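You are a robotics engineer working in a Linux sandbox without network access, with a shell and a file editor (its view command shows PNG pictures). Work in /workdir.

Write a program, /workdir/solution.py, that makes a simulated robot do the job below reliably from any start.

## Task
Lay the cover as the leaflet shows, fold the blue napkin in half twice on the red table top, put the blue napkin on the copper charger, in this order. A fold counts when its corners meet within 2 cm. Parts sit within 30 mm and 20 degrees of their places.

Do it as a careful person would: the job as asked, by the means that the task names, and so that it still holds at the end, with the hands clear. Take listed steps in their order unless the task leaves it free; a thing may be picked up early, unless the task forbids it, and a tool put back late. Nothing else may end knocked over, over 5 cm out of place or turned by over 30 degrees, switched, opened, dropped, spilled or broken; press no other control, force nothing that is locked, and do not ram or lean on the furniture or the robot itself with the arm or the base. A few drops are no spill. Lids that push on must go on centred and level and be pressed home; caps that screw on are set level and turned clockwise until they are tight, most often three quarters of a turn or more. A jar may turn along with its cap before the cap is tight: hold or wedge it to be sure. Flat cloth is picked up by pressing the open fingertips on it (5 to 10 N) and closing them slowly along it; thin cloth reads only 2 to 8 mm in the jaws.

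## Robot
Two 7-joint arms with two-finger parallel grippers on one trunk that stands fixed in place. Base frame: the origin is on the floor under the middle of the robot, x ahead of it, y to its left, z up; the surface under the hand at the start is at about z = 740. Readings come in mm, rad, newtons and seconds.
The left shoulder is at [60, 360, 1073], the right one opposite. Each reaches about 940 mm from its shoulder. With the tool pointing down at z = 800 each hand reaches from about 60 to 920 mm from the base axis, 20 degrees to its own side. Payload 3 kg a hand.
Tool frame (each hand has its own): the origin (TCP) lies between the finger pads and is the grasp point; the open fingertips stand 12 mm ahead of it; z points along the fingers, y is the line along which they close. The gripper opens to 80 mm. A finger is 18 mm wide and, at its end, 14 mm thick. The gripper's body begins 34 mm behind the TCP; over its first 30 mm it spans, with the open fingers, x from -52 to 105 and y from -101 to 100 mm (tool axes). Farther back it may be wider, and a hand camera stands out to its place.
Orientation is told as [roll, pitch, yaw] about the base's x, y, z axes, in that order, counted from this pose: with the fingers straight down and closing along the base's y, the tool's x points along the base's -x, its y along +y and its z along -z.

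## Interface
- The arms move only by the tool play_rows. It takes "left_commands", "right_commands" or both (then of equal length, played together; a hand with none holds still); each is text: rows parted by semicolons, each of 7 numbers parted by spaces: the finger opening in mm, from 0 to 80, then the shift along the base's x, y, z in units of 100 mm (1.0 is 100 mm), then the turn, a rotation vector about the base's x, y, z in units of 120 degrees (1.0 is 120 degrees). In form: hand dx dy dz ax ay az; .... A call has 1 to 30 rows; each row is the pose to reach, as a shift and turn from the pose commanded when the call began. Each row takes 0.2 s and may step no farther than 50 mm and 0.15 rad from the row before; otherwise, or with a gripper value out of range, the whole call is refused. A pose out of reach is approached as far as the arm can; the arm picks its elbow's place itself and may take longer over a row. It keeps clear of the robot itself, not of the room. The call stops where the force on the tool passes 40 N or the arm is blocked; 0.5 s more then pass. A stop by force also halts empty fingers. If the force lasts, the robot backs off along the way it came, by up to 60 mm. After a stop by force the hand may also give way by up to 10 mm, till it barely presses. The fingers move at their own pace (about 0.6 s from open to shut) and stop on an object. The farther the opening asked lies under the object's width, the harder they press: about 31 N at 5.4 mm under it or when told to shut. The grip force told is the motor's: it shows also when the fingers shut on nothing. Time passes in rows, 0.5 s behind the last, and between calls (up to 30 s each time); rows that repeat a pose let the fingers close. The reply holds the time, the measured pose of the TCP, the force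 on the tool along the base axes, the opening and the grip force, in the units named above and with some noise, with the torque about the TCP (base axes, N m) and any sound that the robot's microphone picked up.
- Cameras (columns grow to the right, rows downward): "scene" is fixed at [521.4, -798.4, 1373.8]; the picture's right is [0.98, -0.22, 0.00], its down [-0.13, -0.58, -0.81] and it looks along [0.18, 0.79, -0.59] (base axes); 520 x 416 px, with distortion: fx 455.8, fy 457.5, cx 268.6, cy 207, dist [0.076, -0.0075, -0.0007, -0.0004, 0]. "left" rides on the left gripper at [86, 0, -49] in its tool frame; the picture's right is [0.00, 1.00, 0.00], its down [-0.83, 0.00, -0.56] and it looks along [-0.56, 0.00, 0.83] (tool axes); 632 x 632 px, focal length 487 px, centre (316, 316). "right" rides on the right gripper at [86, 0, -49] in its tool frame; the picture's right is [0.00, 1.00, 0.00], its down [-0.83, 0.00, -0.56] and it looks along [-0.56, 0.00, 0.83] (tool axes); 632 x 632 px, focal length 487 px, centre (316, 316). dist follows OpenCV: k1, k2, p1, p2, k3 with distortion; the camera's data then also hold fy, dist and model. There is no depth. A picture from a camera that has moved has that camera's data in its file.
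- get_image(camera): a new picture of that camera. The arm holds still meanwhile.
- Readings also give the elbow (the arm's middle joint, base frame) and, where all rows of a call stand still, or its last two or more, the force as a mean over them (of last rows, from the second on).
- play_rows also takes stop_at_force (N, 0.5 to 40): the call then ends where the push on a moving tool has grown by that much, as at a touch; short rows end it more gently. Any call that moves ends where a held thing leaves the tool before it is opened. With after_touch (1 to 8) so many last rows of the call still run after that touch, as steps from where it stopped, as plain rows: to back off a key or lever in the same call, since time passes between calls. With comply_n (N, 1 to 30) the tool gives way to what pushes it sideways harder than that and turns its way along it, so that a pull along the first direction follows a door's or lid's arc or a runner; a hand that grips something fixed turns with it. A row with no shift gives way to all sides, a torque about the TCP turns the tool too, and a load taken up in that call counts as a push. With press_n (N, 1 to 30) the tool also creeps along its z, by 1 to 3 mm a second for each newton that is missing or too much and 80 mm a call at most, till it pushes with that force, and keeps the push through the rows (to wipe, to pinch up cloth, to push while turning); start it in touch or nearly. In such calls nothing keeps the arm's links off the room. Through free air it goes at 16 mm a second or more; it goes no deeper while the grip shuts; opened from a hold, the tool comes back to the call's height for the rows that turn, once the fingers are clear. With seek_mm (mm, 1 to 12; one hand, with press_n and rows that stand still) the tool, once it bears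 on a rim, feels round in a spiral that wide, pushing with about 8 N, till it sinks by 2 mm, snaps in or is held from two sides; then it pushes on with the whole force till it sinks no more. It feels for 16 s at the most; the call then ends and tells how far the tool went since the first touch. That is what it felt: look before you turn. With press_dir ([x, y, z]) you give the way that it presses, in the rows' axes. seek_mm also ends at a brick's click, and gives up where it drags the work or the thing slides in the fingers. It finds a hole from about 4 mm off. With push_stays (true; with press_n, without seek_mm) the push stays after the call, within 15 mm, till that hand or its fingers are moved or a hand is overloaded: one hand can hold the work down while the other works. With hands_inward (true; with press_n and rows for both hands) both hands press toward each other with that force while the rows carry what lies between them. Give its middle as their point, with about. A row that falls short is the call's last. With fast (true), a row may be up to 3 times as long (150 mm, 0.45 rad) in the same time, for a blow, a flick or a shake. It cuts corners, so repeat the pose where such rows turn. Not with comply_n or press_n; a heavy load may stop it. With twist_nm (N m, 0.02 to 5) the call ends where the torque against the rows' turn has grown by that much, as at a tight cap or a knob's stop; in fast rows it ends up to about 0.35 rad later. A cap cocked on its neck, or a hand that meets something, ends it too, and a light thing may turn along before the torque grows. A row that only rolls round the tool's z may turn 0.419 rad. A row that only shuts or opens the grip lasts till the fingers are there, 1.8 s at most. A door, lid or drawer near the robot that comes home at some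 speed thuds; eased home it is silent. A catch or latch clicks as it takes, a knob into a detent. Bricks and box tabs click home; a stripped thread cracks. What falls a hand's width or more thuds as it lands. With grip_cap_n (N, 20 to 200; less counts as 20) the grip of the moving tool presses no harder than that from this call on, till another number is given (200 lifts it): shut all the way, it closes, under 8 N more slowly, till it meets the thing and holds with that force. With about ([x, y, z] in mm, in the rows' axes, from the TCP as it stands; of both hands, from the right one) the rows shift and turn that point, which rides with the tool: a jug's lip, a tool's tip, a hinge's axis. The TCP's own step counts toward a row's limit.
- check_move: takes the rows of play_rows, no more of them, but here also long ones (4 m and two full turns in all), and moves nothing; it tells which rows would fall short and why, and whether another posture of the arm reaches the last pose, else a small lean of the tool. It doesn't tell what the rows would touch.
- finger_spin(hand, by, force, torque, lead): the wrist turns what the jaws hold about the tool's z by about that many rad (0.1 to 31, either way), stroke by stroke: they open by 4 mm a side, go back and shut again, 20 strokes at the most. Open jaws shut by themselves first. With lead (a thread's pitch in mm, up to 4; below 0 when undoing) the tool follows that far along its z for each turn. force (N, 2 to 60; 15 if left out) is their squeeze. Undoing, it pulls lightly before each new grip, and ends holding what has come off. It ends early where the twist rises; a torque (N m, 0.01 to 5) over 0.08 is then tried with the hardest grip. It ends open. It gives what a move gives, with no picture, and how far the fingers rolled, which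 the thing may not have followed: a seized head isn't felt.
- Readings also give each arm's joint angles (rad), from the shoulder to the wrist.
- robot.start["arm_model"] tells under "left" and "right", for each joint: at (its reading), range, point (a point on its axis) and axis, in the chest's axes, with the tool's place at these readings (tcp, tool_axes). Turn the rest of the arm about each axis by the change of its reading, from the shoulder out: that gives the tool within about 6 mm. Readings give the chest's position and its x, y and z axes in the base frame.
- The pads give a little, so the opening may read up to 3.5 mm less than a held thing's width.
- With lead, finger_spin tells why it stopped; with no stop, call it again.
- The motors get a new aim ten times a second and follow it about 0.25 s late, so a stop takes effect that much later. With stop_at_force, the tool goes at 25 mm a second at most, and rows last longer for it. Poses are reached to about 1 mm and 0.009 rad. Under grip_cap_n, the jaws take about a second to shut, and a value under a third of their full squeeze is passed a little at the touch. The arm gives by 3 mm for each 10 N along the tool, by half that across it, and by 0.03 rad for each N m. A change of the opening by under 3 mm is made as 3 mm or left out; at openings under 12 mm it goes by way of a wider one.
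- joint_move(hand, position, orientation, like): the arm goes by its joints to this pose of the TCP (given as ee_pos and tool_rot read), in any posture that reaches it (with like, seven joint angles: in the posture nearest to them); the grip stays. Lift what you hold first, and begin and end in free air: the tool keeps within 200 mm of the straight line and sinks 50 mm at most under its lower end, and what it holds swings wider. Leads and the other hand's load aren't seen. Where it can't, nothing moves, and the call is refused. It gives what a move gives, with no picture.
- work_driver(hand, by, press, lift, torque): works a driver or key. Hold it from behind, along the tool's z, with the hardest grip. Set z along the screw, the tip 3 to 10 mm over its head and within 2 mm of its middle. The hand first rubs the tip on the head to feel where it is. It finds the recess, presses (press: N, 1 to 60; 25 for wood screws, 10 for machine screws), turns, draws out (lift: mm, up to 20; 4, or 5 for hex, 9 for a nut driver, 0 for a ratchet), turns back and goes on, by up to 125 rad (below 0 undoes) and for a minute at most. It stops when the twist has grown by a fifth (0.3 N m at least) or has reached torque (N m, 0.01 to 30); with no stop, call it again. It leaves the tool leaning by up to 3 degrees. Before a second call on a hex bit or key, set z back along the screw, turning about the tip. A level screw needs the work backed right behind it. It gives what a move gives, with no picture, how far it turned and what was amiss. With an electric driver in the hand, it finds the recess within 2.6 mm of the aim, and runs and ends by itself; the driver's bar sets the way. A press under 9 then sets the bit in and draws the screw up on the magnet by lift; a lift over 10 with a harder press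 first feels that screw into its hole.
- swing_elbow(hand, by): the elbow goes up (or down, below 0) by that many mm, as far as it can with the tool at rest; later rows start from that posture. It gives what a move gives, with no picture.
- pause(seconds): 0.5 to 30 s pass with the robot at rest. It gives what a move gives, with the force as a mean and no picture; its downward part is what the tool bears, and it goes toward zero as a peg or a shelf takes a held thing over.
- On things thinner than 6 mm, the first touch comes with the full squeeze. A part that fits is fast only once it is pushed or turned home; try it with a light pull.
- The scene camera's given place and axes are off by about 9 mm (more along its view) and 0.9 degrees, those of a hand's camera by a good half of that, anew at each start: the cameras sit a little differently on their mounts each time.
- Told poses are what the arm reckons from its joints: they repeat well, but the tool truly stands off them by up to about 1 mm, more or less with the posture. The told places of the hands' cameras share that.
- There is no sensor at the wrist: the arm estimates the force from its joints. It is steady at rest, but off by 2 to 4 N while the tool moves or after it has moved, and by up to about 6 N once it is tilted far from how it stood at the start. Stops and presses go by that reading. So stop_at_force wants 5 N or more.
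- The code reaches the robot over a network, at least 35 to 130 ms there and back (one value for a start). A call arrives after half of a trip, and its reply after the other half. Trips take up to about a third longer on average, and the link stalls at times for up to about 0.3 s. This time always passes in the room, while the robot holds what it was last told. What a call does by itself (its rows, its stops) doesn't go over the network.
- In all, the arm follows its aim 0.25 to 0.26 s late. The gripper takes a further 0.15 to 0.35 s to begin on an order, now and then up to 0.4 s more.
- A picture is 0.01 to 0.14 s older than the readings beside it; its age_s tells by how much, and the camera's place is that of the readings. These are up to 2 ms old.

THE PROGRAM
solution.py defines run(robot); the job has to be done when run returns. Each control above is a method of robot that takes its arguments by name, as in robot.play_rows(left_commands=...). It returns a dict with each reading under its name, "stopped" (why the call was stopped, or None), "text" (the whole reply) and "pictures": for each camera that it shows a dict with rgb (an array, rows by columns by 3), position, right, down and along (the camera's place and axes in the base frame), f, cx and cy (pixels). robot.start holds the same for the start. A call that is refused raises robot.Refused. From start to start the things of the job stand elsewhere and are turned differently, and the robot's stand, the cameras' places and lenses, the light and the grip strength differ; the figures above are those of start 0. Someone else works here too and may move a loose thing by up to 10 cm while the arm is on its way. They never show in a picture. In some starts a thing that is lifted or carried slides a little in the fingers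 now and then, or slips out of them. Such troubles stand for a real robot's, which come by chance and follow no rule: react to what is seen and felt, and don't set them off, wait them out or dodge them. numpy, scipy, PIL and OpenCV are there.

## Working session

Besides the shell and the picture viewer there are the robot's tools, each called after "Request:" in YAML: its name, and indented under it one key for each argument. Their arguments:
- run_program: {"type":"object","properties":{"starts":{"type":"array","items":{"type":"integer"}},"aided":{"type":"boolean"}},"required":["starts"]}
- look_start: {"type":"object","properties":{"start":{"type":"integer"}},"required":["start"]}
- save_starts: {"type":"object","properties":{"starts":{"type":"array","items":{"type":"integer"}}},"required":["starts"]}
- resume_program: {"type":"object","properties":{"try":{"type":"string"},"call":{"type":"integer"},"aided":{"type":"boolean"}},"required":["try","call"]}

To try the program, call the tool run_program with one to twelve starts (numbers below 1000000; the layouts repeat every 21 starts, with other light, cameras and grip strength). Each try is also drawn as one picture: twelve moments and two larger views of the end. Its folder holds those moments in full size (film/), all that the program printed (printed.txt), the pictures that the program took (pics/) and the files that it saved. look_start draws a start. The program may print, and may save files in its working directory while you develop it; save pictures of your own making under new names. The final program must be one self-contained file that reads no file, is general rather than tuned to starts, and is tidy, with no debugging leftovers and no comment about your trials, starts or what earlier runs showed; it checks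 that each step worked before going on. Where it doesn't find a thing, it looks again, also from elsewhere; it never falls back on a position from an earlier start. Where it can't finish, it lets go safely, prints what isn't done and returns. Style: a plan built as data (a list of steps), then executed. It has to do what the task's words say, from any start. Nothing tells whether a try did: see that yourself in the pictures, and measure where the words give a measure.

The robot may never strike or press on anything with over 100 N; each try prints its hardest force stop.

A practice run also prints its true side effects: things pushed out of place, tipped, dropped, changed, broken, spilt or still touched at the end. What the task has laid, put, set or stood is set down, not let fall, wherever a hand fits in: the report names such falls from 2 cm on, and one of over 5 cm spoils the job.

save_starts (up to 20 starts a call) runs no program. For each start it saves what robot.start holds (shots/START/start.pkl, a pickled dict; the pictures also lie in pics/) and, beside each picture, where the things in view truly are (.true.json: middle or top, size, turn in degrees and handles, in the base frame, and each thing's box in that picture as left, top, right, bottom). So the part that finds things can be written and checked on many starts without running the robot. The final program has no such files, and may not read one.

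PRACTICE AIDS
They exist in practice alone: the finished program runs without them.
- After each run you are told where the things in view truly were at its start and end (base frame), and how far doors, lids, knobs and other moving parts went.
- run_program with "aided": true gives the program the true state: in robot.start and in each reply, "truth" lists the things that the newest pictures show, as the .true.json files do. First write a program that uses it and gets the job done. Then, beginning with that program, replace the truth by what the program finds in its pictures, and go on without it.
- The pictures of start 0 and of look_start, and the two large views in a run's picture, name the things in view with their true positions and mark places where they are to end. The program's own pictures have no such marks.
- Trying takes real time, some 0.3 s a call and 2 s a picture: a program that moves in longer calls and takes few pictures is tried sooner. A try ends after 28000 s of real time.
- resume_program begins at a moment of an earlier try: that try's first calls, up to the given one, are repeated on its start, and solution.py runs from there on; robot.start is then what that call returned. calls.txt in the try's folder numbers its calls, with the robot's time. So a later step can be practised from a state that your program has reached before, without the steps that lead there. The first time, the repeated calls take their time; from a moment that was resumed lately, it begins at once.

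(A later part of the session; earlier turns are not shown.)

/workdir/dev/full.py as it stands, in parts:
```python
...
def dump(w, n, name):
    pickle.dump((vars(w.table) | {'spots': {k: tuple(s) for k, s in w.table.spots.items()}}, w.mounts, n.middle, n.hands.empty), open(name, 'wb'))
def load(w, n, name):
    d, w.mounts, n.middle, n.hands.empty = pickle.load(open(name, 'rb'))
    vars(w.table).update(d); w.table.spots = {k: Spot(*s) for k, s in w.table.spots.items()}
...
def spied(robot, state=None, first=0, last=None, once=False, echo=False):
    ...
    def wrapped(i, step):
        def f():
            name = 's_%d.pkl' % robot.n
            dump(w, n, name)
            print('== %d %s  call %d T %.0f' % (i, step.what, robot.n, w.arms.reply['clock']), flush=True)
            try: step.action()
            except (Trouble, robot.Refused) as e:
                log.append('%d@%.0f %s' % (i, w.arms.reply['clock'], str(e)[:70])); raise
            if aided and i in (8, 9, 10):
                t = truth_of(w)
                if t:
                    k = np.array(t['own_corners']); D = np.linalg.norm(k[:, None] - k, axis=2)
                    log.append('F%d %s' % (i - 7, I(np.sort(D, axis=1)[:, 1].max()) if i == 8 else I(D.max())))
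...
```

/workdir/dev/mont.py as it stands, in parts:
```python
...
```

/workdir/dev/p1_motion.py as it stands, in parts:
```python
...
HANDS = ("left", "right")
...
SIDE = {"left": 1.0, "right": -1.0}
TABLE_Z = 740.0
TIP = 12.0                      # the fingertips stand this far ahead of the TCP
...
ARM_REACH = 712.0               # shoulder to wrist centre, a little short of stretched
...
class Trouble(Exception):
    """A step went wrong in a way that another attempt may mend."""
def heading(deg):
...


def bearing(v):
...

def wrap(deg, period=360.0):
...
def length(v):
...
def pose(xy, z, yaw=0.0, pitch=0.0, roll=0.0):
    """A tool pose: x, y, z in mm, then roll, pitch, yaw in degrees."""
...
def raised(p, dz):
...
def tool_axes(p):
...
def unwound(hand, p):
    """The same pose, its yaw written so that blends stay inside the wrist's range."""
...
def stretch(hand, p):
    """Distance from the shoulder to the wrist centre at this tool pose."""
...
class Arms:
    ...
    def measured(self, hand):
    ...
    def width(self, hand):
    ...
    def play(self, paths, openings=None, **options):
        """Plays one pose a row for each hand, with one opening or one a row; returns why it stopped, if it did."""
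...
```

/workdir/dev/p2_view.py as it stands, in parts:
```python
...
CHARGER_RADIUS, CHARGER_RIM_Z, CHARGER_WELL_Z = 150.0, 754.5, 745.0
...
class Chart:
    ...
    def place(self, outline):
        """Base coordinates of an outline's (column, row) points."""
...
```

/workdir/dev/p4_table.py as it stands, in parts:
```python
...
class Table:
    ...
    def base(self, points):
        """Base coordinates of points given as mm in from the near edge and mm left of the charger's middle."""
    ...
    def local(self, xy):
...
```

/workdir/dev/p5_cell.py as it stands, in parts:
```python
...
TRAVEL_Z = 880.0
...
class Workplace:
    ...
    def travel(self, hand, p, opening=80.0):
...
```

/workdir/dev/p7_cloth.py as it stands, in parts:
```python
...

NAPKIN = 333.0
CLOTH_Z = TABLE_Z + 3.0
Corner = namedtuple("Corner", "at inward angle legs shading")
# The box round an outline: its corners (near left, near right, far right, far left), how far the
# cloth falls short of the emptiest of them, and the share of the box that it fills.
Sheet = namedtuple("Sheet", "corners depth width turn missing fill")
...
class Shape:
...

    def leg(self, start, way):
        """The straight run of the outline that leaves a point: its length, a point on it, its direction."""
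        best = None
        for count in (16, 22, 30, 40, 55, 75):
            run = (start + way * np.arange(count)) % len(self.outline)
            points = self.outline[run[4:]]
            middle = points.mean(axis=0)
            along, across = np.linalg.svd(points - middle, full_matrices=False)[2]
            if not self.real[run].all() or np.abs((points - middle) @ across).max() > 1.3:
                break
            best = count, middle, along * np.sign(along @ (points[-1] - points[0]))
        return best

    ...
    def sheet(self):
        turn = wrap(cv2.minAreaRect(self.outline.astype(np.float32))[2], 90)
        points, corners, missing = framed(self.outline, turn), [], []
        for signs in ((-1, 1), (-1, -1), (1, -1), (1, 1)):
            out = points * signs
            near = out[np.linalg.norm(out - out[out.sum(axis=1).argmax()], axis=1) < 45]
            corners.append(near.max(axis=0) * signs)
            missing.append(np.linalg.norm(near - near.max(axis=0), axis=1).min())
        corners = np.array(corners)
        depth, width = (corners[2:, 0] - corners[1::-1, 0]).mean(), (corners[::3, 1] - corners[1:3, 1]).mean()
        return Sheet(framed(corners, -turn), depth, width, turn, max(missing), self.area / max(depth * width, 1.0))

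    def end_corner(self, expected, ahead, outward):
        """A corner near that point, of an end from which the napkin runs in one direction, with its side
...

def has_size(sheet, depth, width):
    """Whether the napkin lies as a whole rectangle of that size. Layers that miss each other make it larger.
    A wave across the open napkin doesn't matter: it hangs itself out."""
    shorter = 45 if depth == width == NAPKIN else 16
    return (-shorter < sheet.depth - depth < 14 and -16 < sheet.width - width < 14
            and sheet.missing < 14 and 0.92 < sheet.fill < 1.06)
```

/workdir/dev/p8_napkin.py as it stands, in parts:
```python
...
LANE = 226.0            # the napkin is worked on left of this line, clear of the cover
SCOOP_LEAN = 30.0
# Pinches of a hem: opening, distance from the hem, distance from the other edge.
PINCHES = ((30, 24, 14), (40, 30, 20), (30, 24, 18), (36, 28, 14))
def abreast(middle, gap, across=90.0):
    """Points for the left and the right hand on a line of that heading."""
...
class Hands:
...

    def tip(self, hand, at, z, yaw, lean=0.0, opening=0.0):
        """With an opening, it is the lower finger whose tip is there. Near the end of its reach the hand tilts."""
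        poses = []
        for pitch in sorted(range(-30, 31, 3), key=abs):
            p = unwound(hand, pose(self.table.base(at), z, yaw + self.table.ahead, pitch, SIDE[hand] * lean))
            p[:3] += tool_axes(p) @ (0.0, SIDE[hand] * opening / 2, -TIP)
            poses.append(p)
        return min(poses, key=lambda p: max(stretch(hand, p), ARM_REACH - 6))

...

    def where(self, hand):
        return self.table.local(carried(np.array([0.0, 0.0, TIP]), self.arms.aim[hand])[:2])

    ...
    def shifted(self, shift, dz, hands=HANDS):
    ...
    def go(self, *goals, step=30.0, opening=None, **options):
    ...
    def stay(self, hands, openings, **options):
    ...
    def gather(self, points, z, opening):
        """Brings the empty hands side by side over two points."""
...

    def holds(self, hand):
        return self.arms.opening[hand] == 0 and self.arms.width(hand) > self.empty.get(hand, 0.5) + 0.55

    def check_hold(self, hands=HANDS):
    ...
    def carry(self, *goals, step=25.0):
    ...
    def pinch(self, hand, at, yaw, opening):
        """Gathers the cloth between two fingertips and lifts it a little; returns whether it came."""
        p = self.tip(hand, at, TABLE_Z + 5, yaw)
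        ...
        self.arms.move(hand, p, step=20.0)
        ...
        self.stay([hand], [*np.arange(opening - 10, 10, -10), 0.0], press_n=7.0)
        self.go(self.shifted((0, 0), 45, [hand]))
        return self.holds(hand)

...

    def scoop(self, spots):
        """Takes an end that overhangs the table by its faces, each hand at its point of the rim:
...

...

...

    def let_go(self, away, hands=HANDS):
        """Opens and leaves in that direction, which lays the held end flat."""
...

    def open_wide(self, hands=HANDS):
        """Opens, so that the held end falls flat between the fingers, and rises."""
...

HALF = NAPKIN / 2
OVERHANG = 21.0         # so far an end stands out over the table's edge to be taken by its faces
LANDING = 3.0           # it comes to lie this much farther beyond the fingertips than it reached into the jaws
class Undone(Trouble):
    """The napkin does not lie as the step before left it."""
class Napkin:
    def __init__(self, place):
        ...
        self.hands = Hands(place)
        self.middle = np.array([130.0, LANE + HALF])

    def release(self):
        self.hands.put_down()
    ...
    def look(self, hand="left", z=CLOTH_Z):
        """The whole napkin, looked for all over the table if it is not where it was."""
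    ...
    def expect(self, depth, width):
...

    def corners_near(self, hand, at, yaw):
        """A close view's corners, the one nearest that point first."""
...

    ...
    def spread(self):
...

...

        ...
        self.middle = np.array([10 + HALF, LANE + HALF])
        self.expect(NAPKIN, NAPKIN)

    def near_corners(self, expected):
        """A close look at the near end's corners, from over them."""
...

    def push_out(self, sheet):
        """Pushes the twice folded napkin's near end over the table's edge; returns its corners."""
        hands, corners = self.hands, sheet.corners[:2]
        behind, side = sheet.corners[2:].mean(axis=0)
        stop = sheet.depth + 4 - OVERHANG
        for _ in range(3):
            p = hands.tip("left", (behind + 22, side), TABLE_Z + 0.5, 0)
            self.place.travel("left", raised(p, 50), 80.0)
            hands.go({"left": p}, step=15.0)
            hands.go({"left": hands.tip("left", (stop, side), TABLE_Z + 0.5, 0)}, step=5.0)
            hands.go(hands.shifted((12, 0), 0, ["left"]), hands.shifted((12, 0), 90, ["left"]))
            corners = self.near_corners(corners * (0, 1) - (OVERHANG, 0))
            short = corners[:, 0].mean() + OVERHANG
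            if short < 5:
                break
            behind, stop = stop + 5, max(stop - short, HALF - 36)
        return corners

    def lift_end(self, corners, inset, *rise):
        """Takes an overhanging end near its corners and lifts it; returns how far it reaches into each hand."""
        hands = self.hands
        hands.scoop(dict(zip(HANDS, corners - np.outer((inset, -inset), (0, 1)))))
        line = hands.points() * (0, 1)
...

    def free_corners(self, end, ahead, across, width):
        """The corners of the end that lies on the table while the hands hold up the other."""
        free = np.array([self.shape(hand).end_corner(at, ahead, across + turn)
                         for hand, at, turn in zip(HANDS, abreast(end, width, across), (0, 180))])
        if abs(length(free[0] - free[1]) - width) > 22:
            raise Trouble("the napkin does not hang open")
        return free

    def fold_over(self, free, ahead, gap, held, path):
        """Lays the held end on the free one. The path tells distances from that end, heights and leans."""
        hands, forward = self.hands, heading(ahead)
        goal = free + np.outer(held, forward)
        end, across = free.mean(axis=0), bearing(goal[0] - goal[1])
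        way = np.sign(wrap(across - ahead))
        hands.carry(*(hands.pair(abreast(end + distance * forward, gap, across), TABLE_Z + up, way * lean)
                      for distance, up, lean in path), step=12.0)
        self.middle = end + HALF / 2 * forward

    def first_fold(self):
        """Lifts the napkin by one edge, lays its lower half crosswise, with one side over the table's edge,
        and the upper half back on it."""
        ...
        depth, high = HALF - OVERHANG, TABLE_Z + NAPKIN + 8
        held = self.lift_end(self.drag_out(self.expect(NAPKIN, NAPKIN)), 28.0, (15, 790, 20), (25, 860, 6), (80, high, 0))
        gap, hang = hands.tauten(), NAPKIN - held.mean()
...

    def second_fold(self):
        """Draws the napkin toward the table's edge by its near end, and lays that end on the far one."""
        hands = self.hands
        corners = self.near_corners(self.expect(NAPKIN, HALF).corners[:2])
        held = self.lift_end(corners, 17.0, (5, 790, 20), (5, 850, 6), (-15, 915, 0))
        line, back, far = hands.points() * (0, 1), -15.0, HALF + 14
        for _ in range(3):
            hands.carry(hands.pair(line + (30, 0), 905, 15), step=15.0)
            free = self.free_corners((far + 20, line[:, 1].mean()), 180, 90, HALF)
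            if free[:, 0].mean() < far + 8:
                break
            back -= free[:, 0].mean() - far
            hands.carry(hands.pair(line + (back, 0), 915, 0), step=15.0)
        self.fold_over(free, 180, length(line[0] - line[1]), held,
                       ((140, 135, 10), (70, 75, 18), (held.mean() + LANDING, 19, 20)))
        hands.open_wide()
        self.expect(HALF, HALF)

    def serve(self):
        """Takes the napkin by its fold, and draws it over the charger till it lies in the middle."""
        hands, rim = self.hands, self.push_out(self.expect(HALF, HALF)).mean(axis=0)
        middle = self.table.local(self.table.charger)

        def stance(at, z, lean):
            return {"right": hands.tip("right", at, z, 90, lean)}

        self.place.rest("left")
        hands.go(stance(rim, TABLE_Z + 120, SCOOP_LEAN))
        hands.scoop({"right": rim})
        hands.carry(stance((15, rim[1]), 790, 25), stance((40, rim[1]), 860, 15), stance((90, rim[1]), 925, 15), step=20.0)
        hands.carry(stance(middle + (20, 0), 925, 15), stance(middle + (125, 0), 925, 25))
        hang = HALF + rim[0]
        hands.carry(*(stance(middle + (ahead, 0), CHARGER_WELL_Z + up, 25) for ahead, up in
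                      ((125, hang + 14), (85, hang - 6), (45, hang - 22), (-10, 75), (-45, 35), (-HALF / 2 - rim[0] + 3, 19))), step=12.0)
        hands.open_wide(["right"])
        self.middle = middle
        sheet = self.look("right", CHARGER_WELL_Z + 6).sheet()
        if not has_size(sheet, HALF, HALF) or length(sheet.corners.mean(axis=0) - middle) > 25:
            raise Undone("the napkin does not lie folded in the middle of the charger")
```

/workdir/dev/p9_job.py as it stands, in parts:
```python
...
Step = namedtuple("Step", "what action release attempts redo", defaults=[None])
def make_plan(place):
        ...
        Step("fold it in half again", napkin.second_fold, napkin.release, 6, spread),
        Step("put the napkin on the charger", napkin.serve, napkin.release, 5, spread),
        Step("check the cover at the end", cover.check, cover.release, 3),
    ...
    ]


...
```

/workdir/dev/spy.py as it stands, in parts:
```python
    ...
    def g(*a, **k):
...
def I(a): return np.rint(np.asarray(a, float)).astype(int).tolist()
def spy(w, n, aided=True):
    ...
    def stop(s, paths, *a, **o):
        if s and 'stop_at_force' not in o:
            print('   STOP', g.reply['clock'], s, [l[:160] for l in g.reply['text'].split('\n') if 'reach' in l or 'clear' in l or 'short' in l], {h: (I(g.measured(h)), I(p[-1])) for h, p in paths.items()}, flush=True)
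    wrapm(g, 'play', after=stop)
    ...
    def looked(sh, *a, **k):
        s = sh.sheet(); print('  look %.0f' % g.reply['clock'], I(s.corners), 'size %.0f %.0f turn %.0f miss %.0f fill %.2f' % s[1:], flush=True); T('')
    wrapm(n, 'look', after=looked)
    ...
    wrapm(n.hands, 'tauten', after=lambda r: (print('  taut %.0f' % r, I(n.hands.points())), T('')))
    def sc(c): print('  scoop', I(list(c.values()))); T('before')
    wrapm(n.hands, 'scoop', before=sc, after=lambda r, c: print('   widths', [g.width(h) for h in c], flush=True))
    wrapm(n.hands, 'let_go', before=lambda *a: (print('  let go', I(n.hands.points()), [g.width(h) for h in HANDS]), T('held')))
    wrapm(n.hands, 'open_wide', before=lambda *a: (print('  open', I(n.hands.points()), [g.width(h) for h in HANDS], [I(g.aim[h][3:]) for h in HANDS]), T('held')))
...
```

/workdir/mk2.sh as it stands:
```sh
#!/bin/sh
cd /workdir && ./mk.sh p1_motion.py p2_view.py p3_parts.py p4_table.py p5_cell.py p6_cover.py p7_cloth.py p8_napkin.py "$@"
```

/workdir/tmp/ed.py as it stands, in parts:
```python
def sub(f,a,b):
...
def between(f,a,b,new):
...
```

Request:
resume_program:
  try: "runs/060_start7"
  call: 249
  aided: true

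```text
start 7: the program ran to its end; ended at 559 s after 62 calls; force stops 0; side effects: none; picture: runs/062_start7/film.png
truly, at the start (base frame, mm): dessert fork middle [855.0, 374.0, 746.0], turned -95.0 degrees; dessert spoon middle [741.0, 402.0, 747.0], turned -103.0 degrees; blue shot glass middle [840.0, 229.0, 774.0], turned -97.0 degrees; pink favour box middle [871.0, -311.0, 761.0], turned -49.0 degrees; gold tea light middle [731.0, 202.0, 755.0], turned -123.0 degrees; blue napkin middle [588.0, 320.0, 758.0], its own corners [[619.0, 405.0, 742.0], [673.0, 274.0, 741.0], [638.0, 204.0, 741.0], [505.0, 328.0, 741.0]], 29% lying open; red table top top [810.0, 100.0, 740.0], turned -90.0 degrees; cover charger top [650.0, -70.0, 745.0], turned -90.0 degrees; copper charger middle [650.0, -70.0, 747.0], turned -90.0 degrees
truly, at the end (base frame, mm): dessert fork middle [630.0, 110.0, 746.0], turned 0.0 degrees; dessert spoon middle [628.0, -260.0, 747.0], turned 0.0 degrees; blue shot glass middle [797.0, -212.0, 774.0], turned -173.0 degrees; pink favour box middle [808.0, 59.0, 761.0], turned 0.0 degrees; gold tea light middle [844.0, -71.0, 755.0], turned 162.0 degrees; blue napkin middle [645.0, -74.0, 751.0], its own corners [[726.0, -152.0, 747.0], [711.0, -96.0, 746.0], [714.0, -165.0, 748.0], [731.0, -149.0, 747.0]], 26% lying open; red table top top [810.0, 100.0, 740.0], turned -90.0 degrees; cover charger top [650.0, -70.0, 745.0], turned -90.0 degrees; copper charger middle [650.0, -70.0, 747.0], turned -90.0 degrees
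0.5 top 12 sides [327, 5, 324, 6] max 329
   widths [7.6, 2.2]
    end [184, 425] expected [200, 417]
    end [182, 266] expected [200, 250]
    T 471 free [[183, 264, 1], [179, 262, 1], [26, 256, 182], [25, 261, 186]] open 0.25 top 186 sides [243, 4, 237, 6] max 243
  open [[154, 407], [156, 284]] [2.5, 2.2] [[-20, 0, -89], [20, -30, 91]]
    T 476 held [[184, 266, 1], [180, 265, 1], [162, 262, 27], [164, 264, 31]] open 0.24 top 43 sides [36, 4, 31, 4] max 36
  look 490 [[32, 438], [24, 265], [193, 260], [200, 426]] size 168 169 turn -2 miss 12 fill 0.97
    T 490  [[183, 263, 1], [179, 262, 1], [182, 260, 3], [190, 265, 4]] open 0.26 top 27 sides [7, 4, 4, 9] max 11
== 10 put the napkin on the charger  call 26 T 490
  look 491 [[33, 438], [24, 266], [193, 260], [201, 426]] size 169 169 turn -3 miss 12 fill 0.97
    T 491  [[183, 263, 1], [179, 262, 1], [182, 260, 3], [190, 265, 4]] open 0.26 top 27 sides [7, 4, 4, 9] max 11
    end [-11, 426] expected [-21, 438]
    end [-13, 263] expected [-21, 266]
    end [-20, 425] expected [-21, 426]
    end [-24, 263] expected [-21, 263]
  scoop [[-22, 344]]
    T 528 before [[138, 262, 1], [135, 261, 1], [137, 258, 3], [144, 265, 4]] open 0.27 top 24 sides [7, 3, 4, 9] max 10
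   widths [2.9]
  open [[-21, 499], [141, 0]] [79.6, 2.5] [[0, 0, 0], [-25, 0, 90]]
    T 550 held [[274, -83, 7], [260, -27, 6], [262, -96, 8], [279, -80, 7]] open 0.24 top 45 sides [5, 57, 69, 23] max 69
  look 559 [[117, 85], [105, -80], [276, -96], [288, 70]] size 172 165 turn -5 miss 15 fill 0.95
    T 559  [[275, -83, 7], [260, -27, 6], [263, -96, 8], [280, -80, 7]] open 0.26 top 32 sides [5, 57, 69, 23] max 69
put the napkin on the charger: the napkin does not lie folded in the middle of the charger

UNDONE ['F2 12', '10@559 the napkin does not lie folded in the middle of the charger']
```

```bash
cd /workdir; ls -ld --time-style=full-iso runs/06[1-9]*; stat -c '%w %n' runs/06[1-9]*
```

```text
drwxr-xr-x 4 agent agent 4096 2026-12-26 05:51:01.135489775 +0000 runs/061_start0
drwxr-xr-x 4 agent agent 4096 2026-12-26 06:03:44.995521994 +0000 runs/062_start7
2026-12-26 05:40:19.563462715 +0000 runs/061_start0
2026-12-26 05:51:53.227491972 +0000 runs/062_start7
```

```bash
cd /workdir; ls runs/062_start7/pics | grep png | tr '\n' ' '; ls runs/062_start7/film; python3 dev/mont.py tmp/a.png 4 400 $(ls runs/062_start7/pics/*.png | tail -12)
```

```text
288_scene.png 290_left.png 291_scene.png 294_left.png 295_right.png 296_scene.png 302_left.png 303_right.png 304_scene.png 306_scene.png 312_left.png 313_scene.png 314_scene.png 316_left.png 317_scene.png 324_left.png 325_right.png 334_left.png 335_right.png 338_scene.png 345_scene.png 350_right.png 351_scene.png 00_0s.png
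01_26s.png
02_69s.png
03_98s.png
04_148s.png
05_196s.png
06_282s.png
07_348s.png
08_449s.png
09_490s.png
10_551s.png
11_559s.png
```

View /workdir/tmp/a.png

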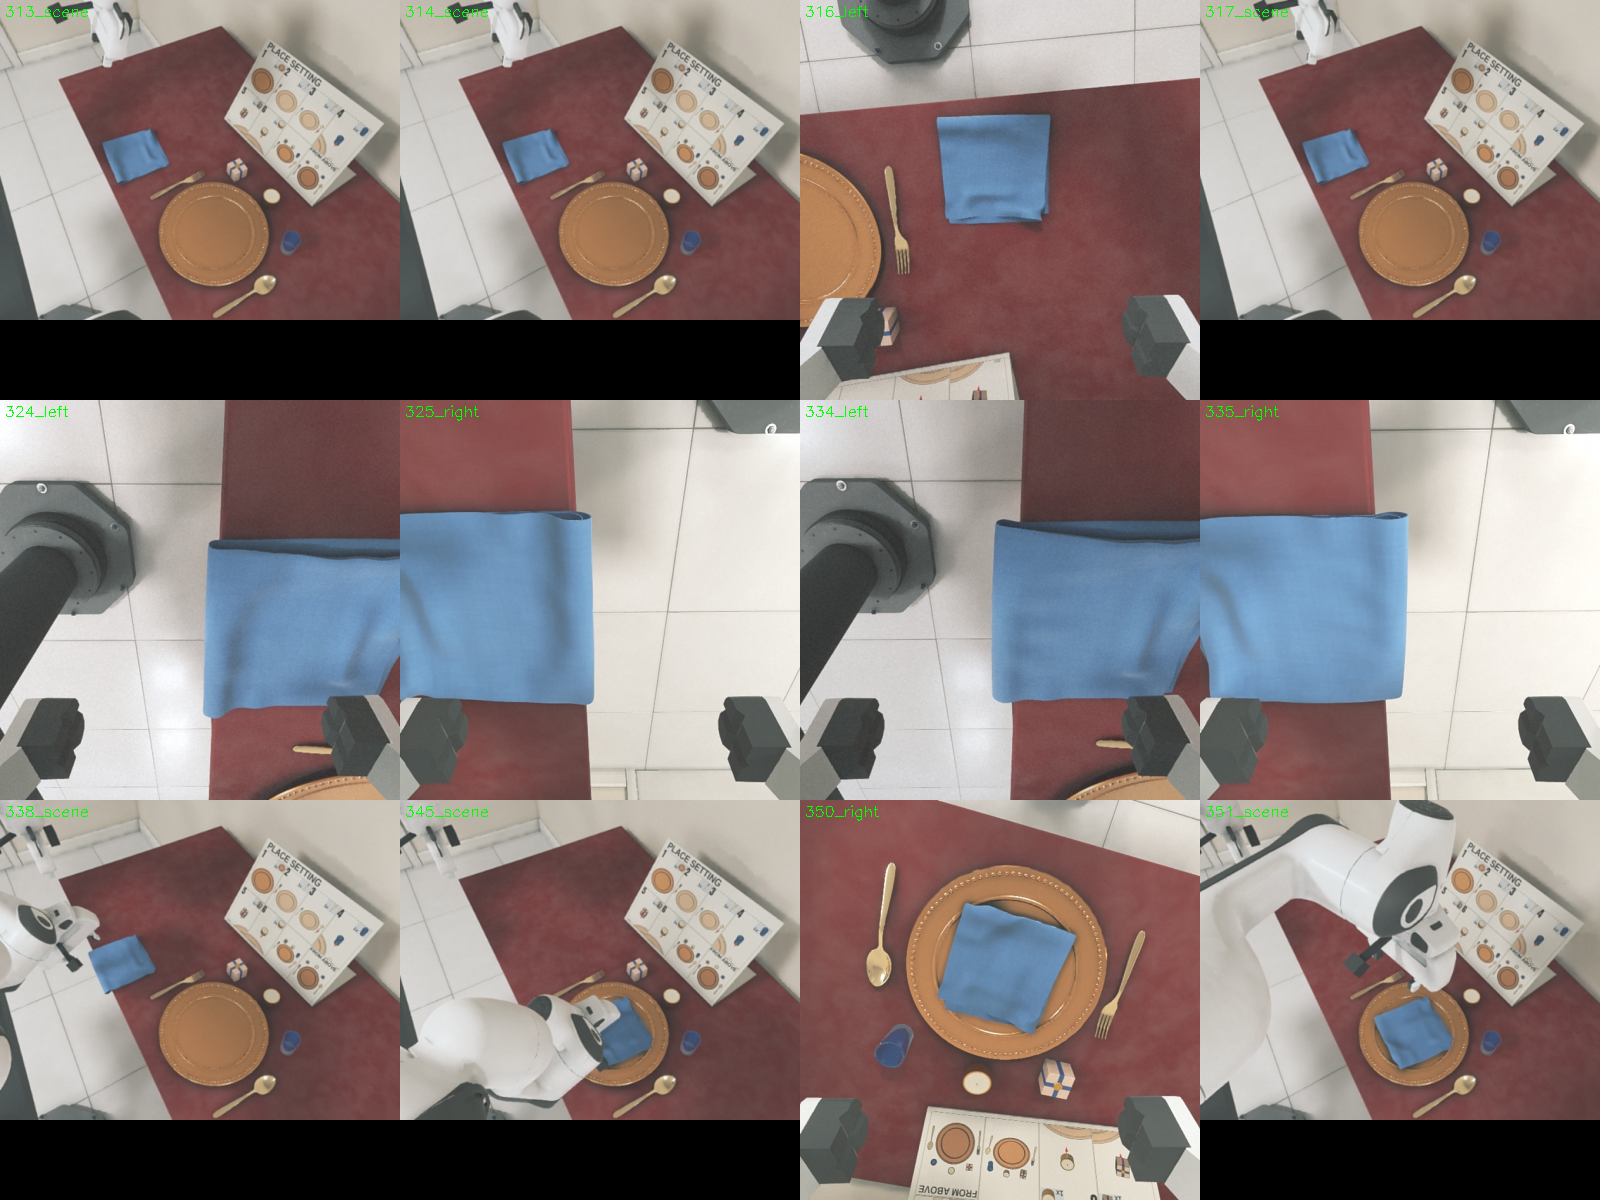

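```bash
cd /workdir; cat > tmp/x.py <<'EOF'
exec(open('tmp/ed.py').read())
between('p8_napkin.py','    def tip(self, hand','    def where(self','''    def tip(self, hand, at, z, yaw, lean=0.0, opening=0.0, splay=0.0):
        """With an opening, it is the lower finger whose tip is there. The hand tilts toward its camera by the
        splay, and otherwise only near the end of its reach."""
        poses = []
        for pitch in sorted(range(-24, 31, 2), key=lambda pitch: abs(pitch + splay)):
            p = unwound(hand, pose(self.table.base(at), z, yaw + self.table.ahead, pitch, SIDE[hand] * lean))
            p[:3] += tool_axes(p) @ (0.0, SIDE[hand] * opening / 2, -TIP)
            poses.append(p)
        return min(poses, key=lambda p: max(stretch(hand, p), ARM_REACH - 2))

    def pair(self, points, z, lean=0.0, opening=0.0):
        """Both hands on the line through two points, cameras outward; with a lean they point ahead of it.
        Hands that are close together are splayed, to keep the wrists apart."""
        across, splay = bearing(points[0] - points[1]), SPLAY * (length(points[0] - points[1]) < HALF)
        return {hand: self.tip(hand, at, z, across + turn, lean, opening, splay)
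                for hand, at, turn in zip(HANDS, points, (180, 0))}

''')
sub('p8_napkin.py','SCOOP_LEAN = 30.0','SCOOP_LEAN, SPLAY = 30.0, 14.0')
sub('p8_napkin.py','HALF = NAPKIN / 2\n','')
sub('p7_cloth.py','NAPKIN = 333.0\n','NAPKIN = 333.0\nHALF = NAPKIN / 2\n')
between('p8_napkin.py','    def scoop(self, spots):','    def let_go(self','''    def scoop(self, points):
        """Takes an end that overhangs the table by its faces, at two points of its rim:
        the lower fingers rise under it and stay there."""
        if points[:, 0].max() > -12:
            raise Trouble("the napkin's end does not stand out over the table's edge")
        splay = SPLAY * (length(points[0] - points[1]) < HALF)

        def stance(inward, up, opening=80.0):
            return {hand: self.tip(hand, (min(end + inward, -4 if up < 0 else -2), side), TABLE_Z + up,
                                   -90 * SIDE[hand], SCOOP_LEAN, opening, splay)
                    for hand, (end, side) in zip(HANDS, points)}

        self.go(stance(-2, 35), opening=80.0)
        self.go(*(stance(*at) for at in ((-4, -10), (-2, -26), (6, -26), (6, -12), (8, -2), (40, 8))),
                step=8.0, stop_at_force=15.0)
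        openings = [*np.arange(74.0, 11, -6), 0.0]
        closing = [stance(40, 8, max(opening, 4.0)) for opening in openings]
        self.arms.play({hand: [goal[hand] for goal in closing] for hand in HANDS}, dict.fromkeys(HANDS, openings))
        self.check_hold()

''')
sub('p8_napkin.py','''        self.go(self.shifted((0, 0), 45, [hand]))
        return self.holds(hand)''','''        if not self.holds(hand, FIRM):
            self.stay([hand], [opening] * 3)
        self.go(self.shifted((0, 0), 45, [hand]))
        return self.holds(hand)''')
sub('p8_napkin.py','''    def holds(self, hand):
        return self.arms.opening[hand] == 0 and self.arms.width(hand) > self.empty.get(hand, 0.5) + 0.55''','''    def holds(self, hand, thickness=0.55):
        return self.arms.opening[hand] == 0 and self.arms.width(hand) > self.empty.get(hand, 0.5) + thickness''')
sub('p8_napkin.py','# Pinches of a hem','FIRM = 1.15             # the jaws read at least this much on a pinch that will hold\n# Pinches of a hem')
between('p8_napkin.py','    def push_out(self, sheet):','    def lift_end(','''    def push_out(self, sheet):
        """Pushes the twice folded napkin's near side over the table's edge; returns its corners."""
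        hands, corners = self.hands, sheet.corners[:2]
        behind, side = sheet.corners[2:].mean(axis=0)
        stop = sheet.depth + 2 - OVERHANG
        for _ in range(3):
            p = hands.tip("left", (behind + 24, side), TABLE_Z + 1, 0)
            self.place.travel("left", raised(p, 50), 80.0)
            hands.go({"left": p}, step=15.0)
            hands.go({"left": hands.tip("left", (stop, side), TABLE_Z + 1, 0)}, step=5.0)
            hands.go(hands.shifted((12, 0), 0, ["left"]), hands.shifted((12, 0), 90, ["left"]))
            corners = self.near_corners(corners * (0, 1) - (OVERHANG, 0))
            short = corners[:, 0].max() + OVERHANG
            if short < 4:
                break
            behind, stop = stop + 5, max(stop - short, HALF - 36)
        return corners

''')
sub('p8_napkin.py','''    def lift_end(self, corners, inset, *rise):''','''    def lift_end(self, corners, insets, *rise):''')
sub('p8_napkin.py','''        hands.scoop(dict(zip(HANDS, corners - np.outer((inset, -inset), (0, 1)))))''','''        hands.scoop(corners - np.outer(np.multiply(insets, (1, -1)), (0, 1)))''')
between('p8_napkin.py','    def free_corners(','    def first_fold(','''    def free_corners(self, end, ahead, across, width):
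        """The corners of the end that lies on the table while the hands hold up the other."""
        shapes = [self.shape(hand) for hand in HANDS]
        free = np.array([shape.end_corner(at, ahead, across + turn)
                         for shape, at, turn in zip(shapes, abreast(end, width, across), (0, 180))])
        if abs(length(free[0] - free[1]) - width) > 22 or max(s.distance(at) for s, at in zip(shapes, free)) > 12:
            raise Trouble("the napkin's free end does not lie flat")
        return free

    def fold_over(self, free, ahead, gap, held, path, aside=0.0):
        """Lays the held end on the free one. The path tells distances from that end, heights and leans."""
        hands, forward = self.hands, heading(ahead)
        goal = free + np.outer(held, forward)
        end, across = free.mean(axis=0), bearing(goal[0] - goal[1])
        way, start = np.sign(wrap(across - ahead)), end + aside * heading(across)
        hands.carry(*(hands.pair(abreast(start + distance * forward, gap, across), TABLE_Z + up, way * lean)
                      for distance, up, lean in path), step=12.0)
        self.middle = end + HALF / 2 * forward

''')
sub('p7_cloth.py','''    def leg(self''','''    def distance(self, point):
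        return np.linalg.norm(self.outline - point, axis=1).min()

    def leg(self''')
sub('p8_napkin.py',"self.expect(NAPKIN, NAPKIN)), 28.0,","self.expect_open()), (28, 28),")
sub('p8_napkin.py',"        self.expect(NAPKIN, NAPKIN)\n","        self.expect_open()\n")
sub('p8_napkin.py','''    def corners_near(self''','''    def expect_open(self):
        shape = self.look()
        sheet = shape.sheet()
        if not lies_open(sheet):
            raise Undone("the napkin does not lie open")
        return sheet

    def corners_near(self''')
between('p7_cloth.py','def has_size(',None,'''def has_size(sheet, depth, width):
    """Whether the napkin lies as a whole rectangle of that size. Layers that miss each other make it larger."""
    return (-16 < sheet.depth - depth < 14 and -16 < sheet.width - width < 14
            and max(sheet.missing) < 17 and 0.92 < sheet.fill < 1.06)


def lies_open(sheet):
    """Whether the napkin can be lifted by its near edge. A wave or a turned far corner hangs itself out."""
    return (NAPKIN - 50 < sheet.depth < NAPKIN + 14 and abs(length(sheet.corners[0] - sheet.corners[1]) - NAPKIN) < 16
            and max(sheet.missing[:2]) < 12 and 0.85 < sheet.fill < 1.15)
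''')
sub('p7_cloth.py','depth, width, turn, max(missing), self','depth, width, turn, missing, self')
sub('p7_cloth.py','''how far the
# cloth falls short of the emptiest of them,''','''how far the
# cloth falls short of each,''')
between('p8_napkin.py','    def second_fold(self):',None,'''    def second_fold(self):
        """Draws the napkin toward the table's edge by its near end, and lays that end on the far one."""
        hands, insets = self.hands, (25, 17)
        corners = self.near_corners(self.expect(NAPKIN, HALF).corners[:2])
        held = self.lift_end(corners, insets, (5, 790, 20), (5, 850, 6), (-20, 915, 0))
        line, back, far = hands.points() * (0, 1), -20.0, HALF + 14
        for _ in range(3):
            hands.carry(hands.pair(line + (30, 0), 905, 15), step=15.0)
            free = self.free_corners((far + 10, line[:, 1].mean()), 180, 90, HALF)
            if free[:, 0].mean() < far + 8:
                break
            back -= free[:, 0].mean() - far
            hands.carry(hands.pair(line + (back, 0), 915, 0), step=15.0)
        self.fold_over(free, 180, length(line[0] - line[1]), held,
                       ((140, 135, 5), (70, 75, 12), (held.mean() + LANDING + 3, 19, 15)), (insets[1] - insets[0]) / 2)
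        hands.open_wide()
        self.open_side = -90.0
        self.expect(HALF, HALF)

    def turn_round(self):
        """Turns the folded napkin between the open fingers till its open side faces the table's edge."""
        hands = self.hands
        for _ in range(3):
            sheet = self.expect(HALF, HALF)
            self.open_side += wrap(sheet.turn - self.open_side, 90)
            if abs(wrap(self.open_side - 180)) < 15:
                return
            middle, across = sheet.corners.mean(axis=0), wrap(self.open_side + 180)
            span = sheet.width if abs(across - 90) < 45 else sheet.depth
            goal = np.array([HALF / 2 + 22, max(middle[1], LANE + 110)])

            def cage(share, room, z):
                turn = across - share * (across + 4)
                points = abreast(middle + share * (goal - middle), span + 18 + 2 * room, turn) + abreast((0, 0), 30, turn - 90)
                return {hand: hands.tip(hand, at, z, turn + half) for hand, at, half in zip(HANDS, points, (180, 0))}

            hands.gather(abreast(middle, span + 45, across), TABLE_Z + 70, 80.0)
            hands.go(cage(0, 13, TABLE_Z + 40), cage(0, 13, TABLE_Z + 1), step=12.0)
            hands.go(*(cage(share, 2, TABLE_Z + 1) for share in np.linspace(0, 1, 25)), step=8.0)
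            self.open_side, self.middle = 180.0, goal
            hands.go(cage(1, 12, TABLE_Z + 1), cage(1, 12, TABLE_Z + 90), step=15.0)
            hands.go(hands.pair(abreast(goal, 280, 45), TRAVEL_Z), hands.pair(abreast(goal, 300), TRAVEL_Z), step=45.0)
        raise Trouble("the folded napkin does not turn with the fingers")

    def serve(self):
        """Takes all four layers by the open side, and draws the napkin into the middle of the charger."""
        hands, insets = self.hands, (24, 17)
        held = self.lift_end(self.push_out(self.expect(HALF, HALF)), insets, (15, 790, 20), (25, 860, 6), (80, 935, 0))
        middle = self.table.local(self.table.charger)
        line = abreast(middle + (0, (insets[1] - insets[0]) / 2), length(np.subtract(*hands.points())))
        hands.carry(hands.pair(line + (-30, 100), 935, 30), hands.pair(line + (88, 0), 935, 40))
        hands.carry(*(hands.pair(line + (ahead, 0), CHARGER_WELL_Z + up, lean) for ahead, up, lean in
                      ((88, 148, 40), (48, 130, 36), (-7, 80, 31), (-42, 35, 27), (-54, 19, 24))), step=12.0)
        hands.open_wide()
        self.middle = middle
        sheet = self.look("right", CHARGER_WELL_Z + 6).sheet()
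        if not has_size(sheet, HALF, HALF) or length(sheet.corners.mean(axis=0) - middle) > 25:
            raise Undone("the napkin does not lie folded in the middle of the charger")
''')
sub('p8_napkin.py','''        self.middle = np.array([130.0, LANE + HALF])
''','''        self.middle = np.array([130.0, LANE + HALF])
        self.open_side = None       # the way in which four loose edges of the folded napkin face
''')
sub('p9_job.py','''        Step("put the napkin''','''        Step("turn its open side to the edge", napkin.turn_round, napkin.release, 4, spread),
        Step("put the napkin''')
sub('spy.py',"def sc(c): print('  scoop', I(list(c.values()))); T('before')","def sc(c): print('  scoop', I(c)); T('before')")
sub('spy.py',"[g.width(h) for h in c]","[g.width(h) for h in HANDS]")
sub('spy.py',"'size %.0f %.0f turn %.0f miss %.0f fill %.2f' % s[1:]","'size %.0f %.0f turn %.0f miss %s fill %.2f' % (*s[1:4], I(s[4]), s[5])")
sub('spy.py',"(I(g.measured(h)), I(p[-1])) for","(I(g.measured(h)), I(p[-1]), I(g.reply[h + '_elbow'])) for")
sub('full.py',"i in (8, 9, 10)","i in (8, 9, 10, 11)")
sub('full.py',"n.middle, n.hands.empty), open","n.middle, n.hands.empty, n.open_side), open")
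sub('full.py',"n.middle, n.hands.empty = pickle","n.middle, n.hands.empty, n.open_side = pickle")
EOF
python3 tmp/x.py
cat > dev/e15.py <<'EOF'


def run(robot):
    spied(robot, once=True)
EOF
./mk2.sh p9_job.py spy.py full.py e15.py
```

```text
1895 ../solution.py
```

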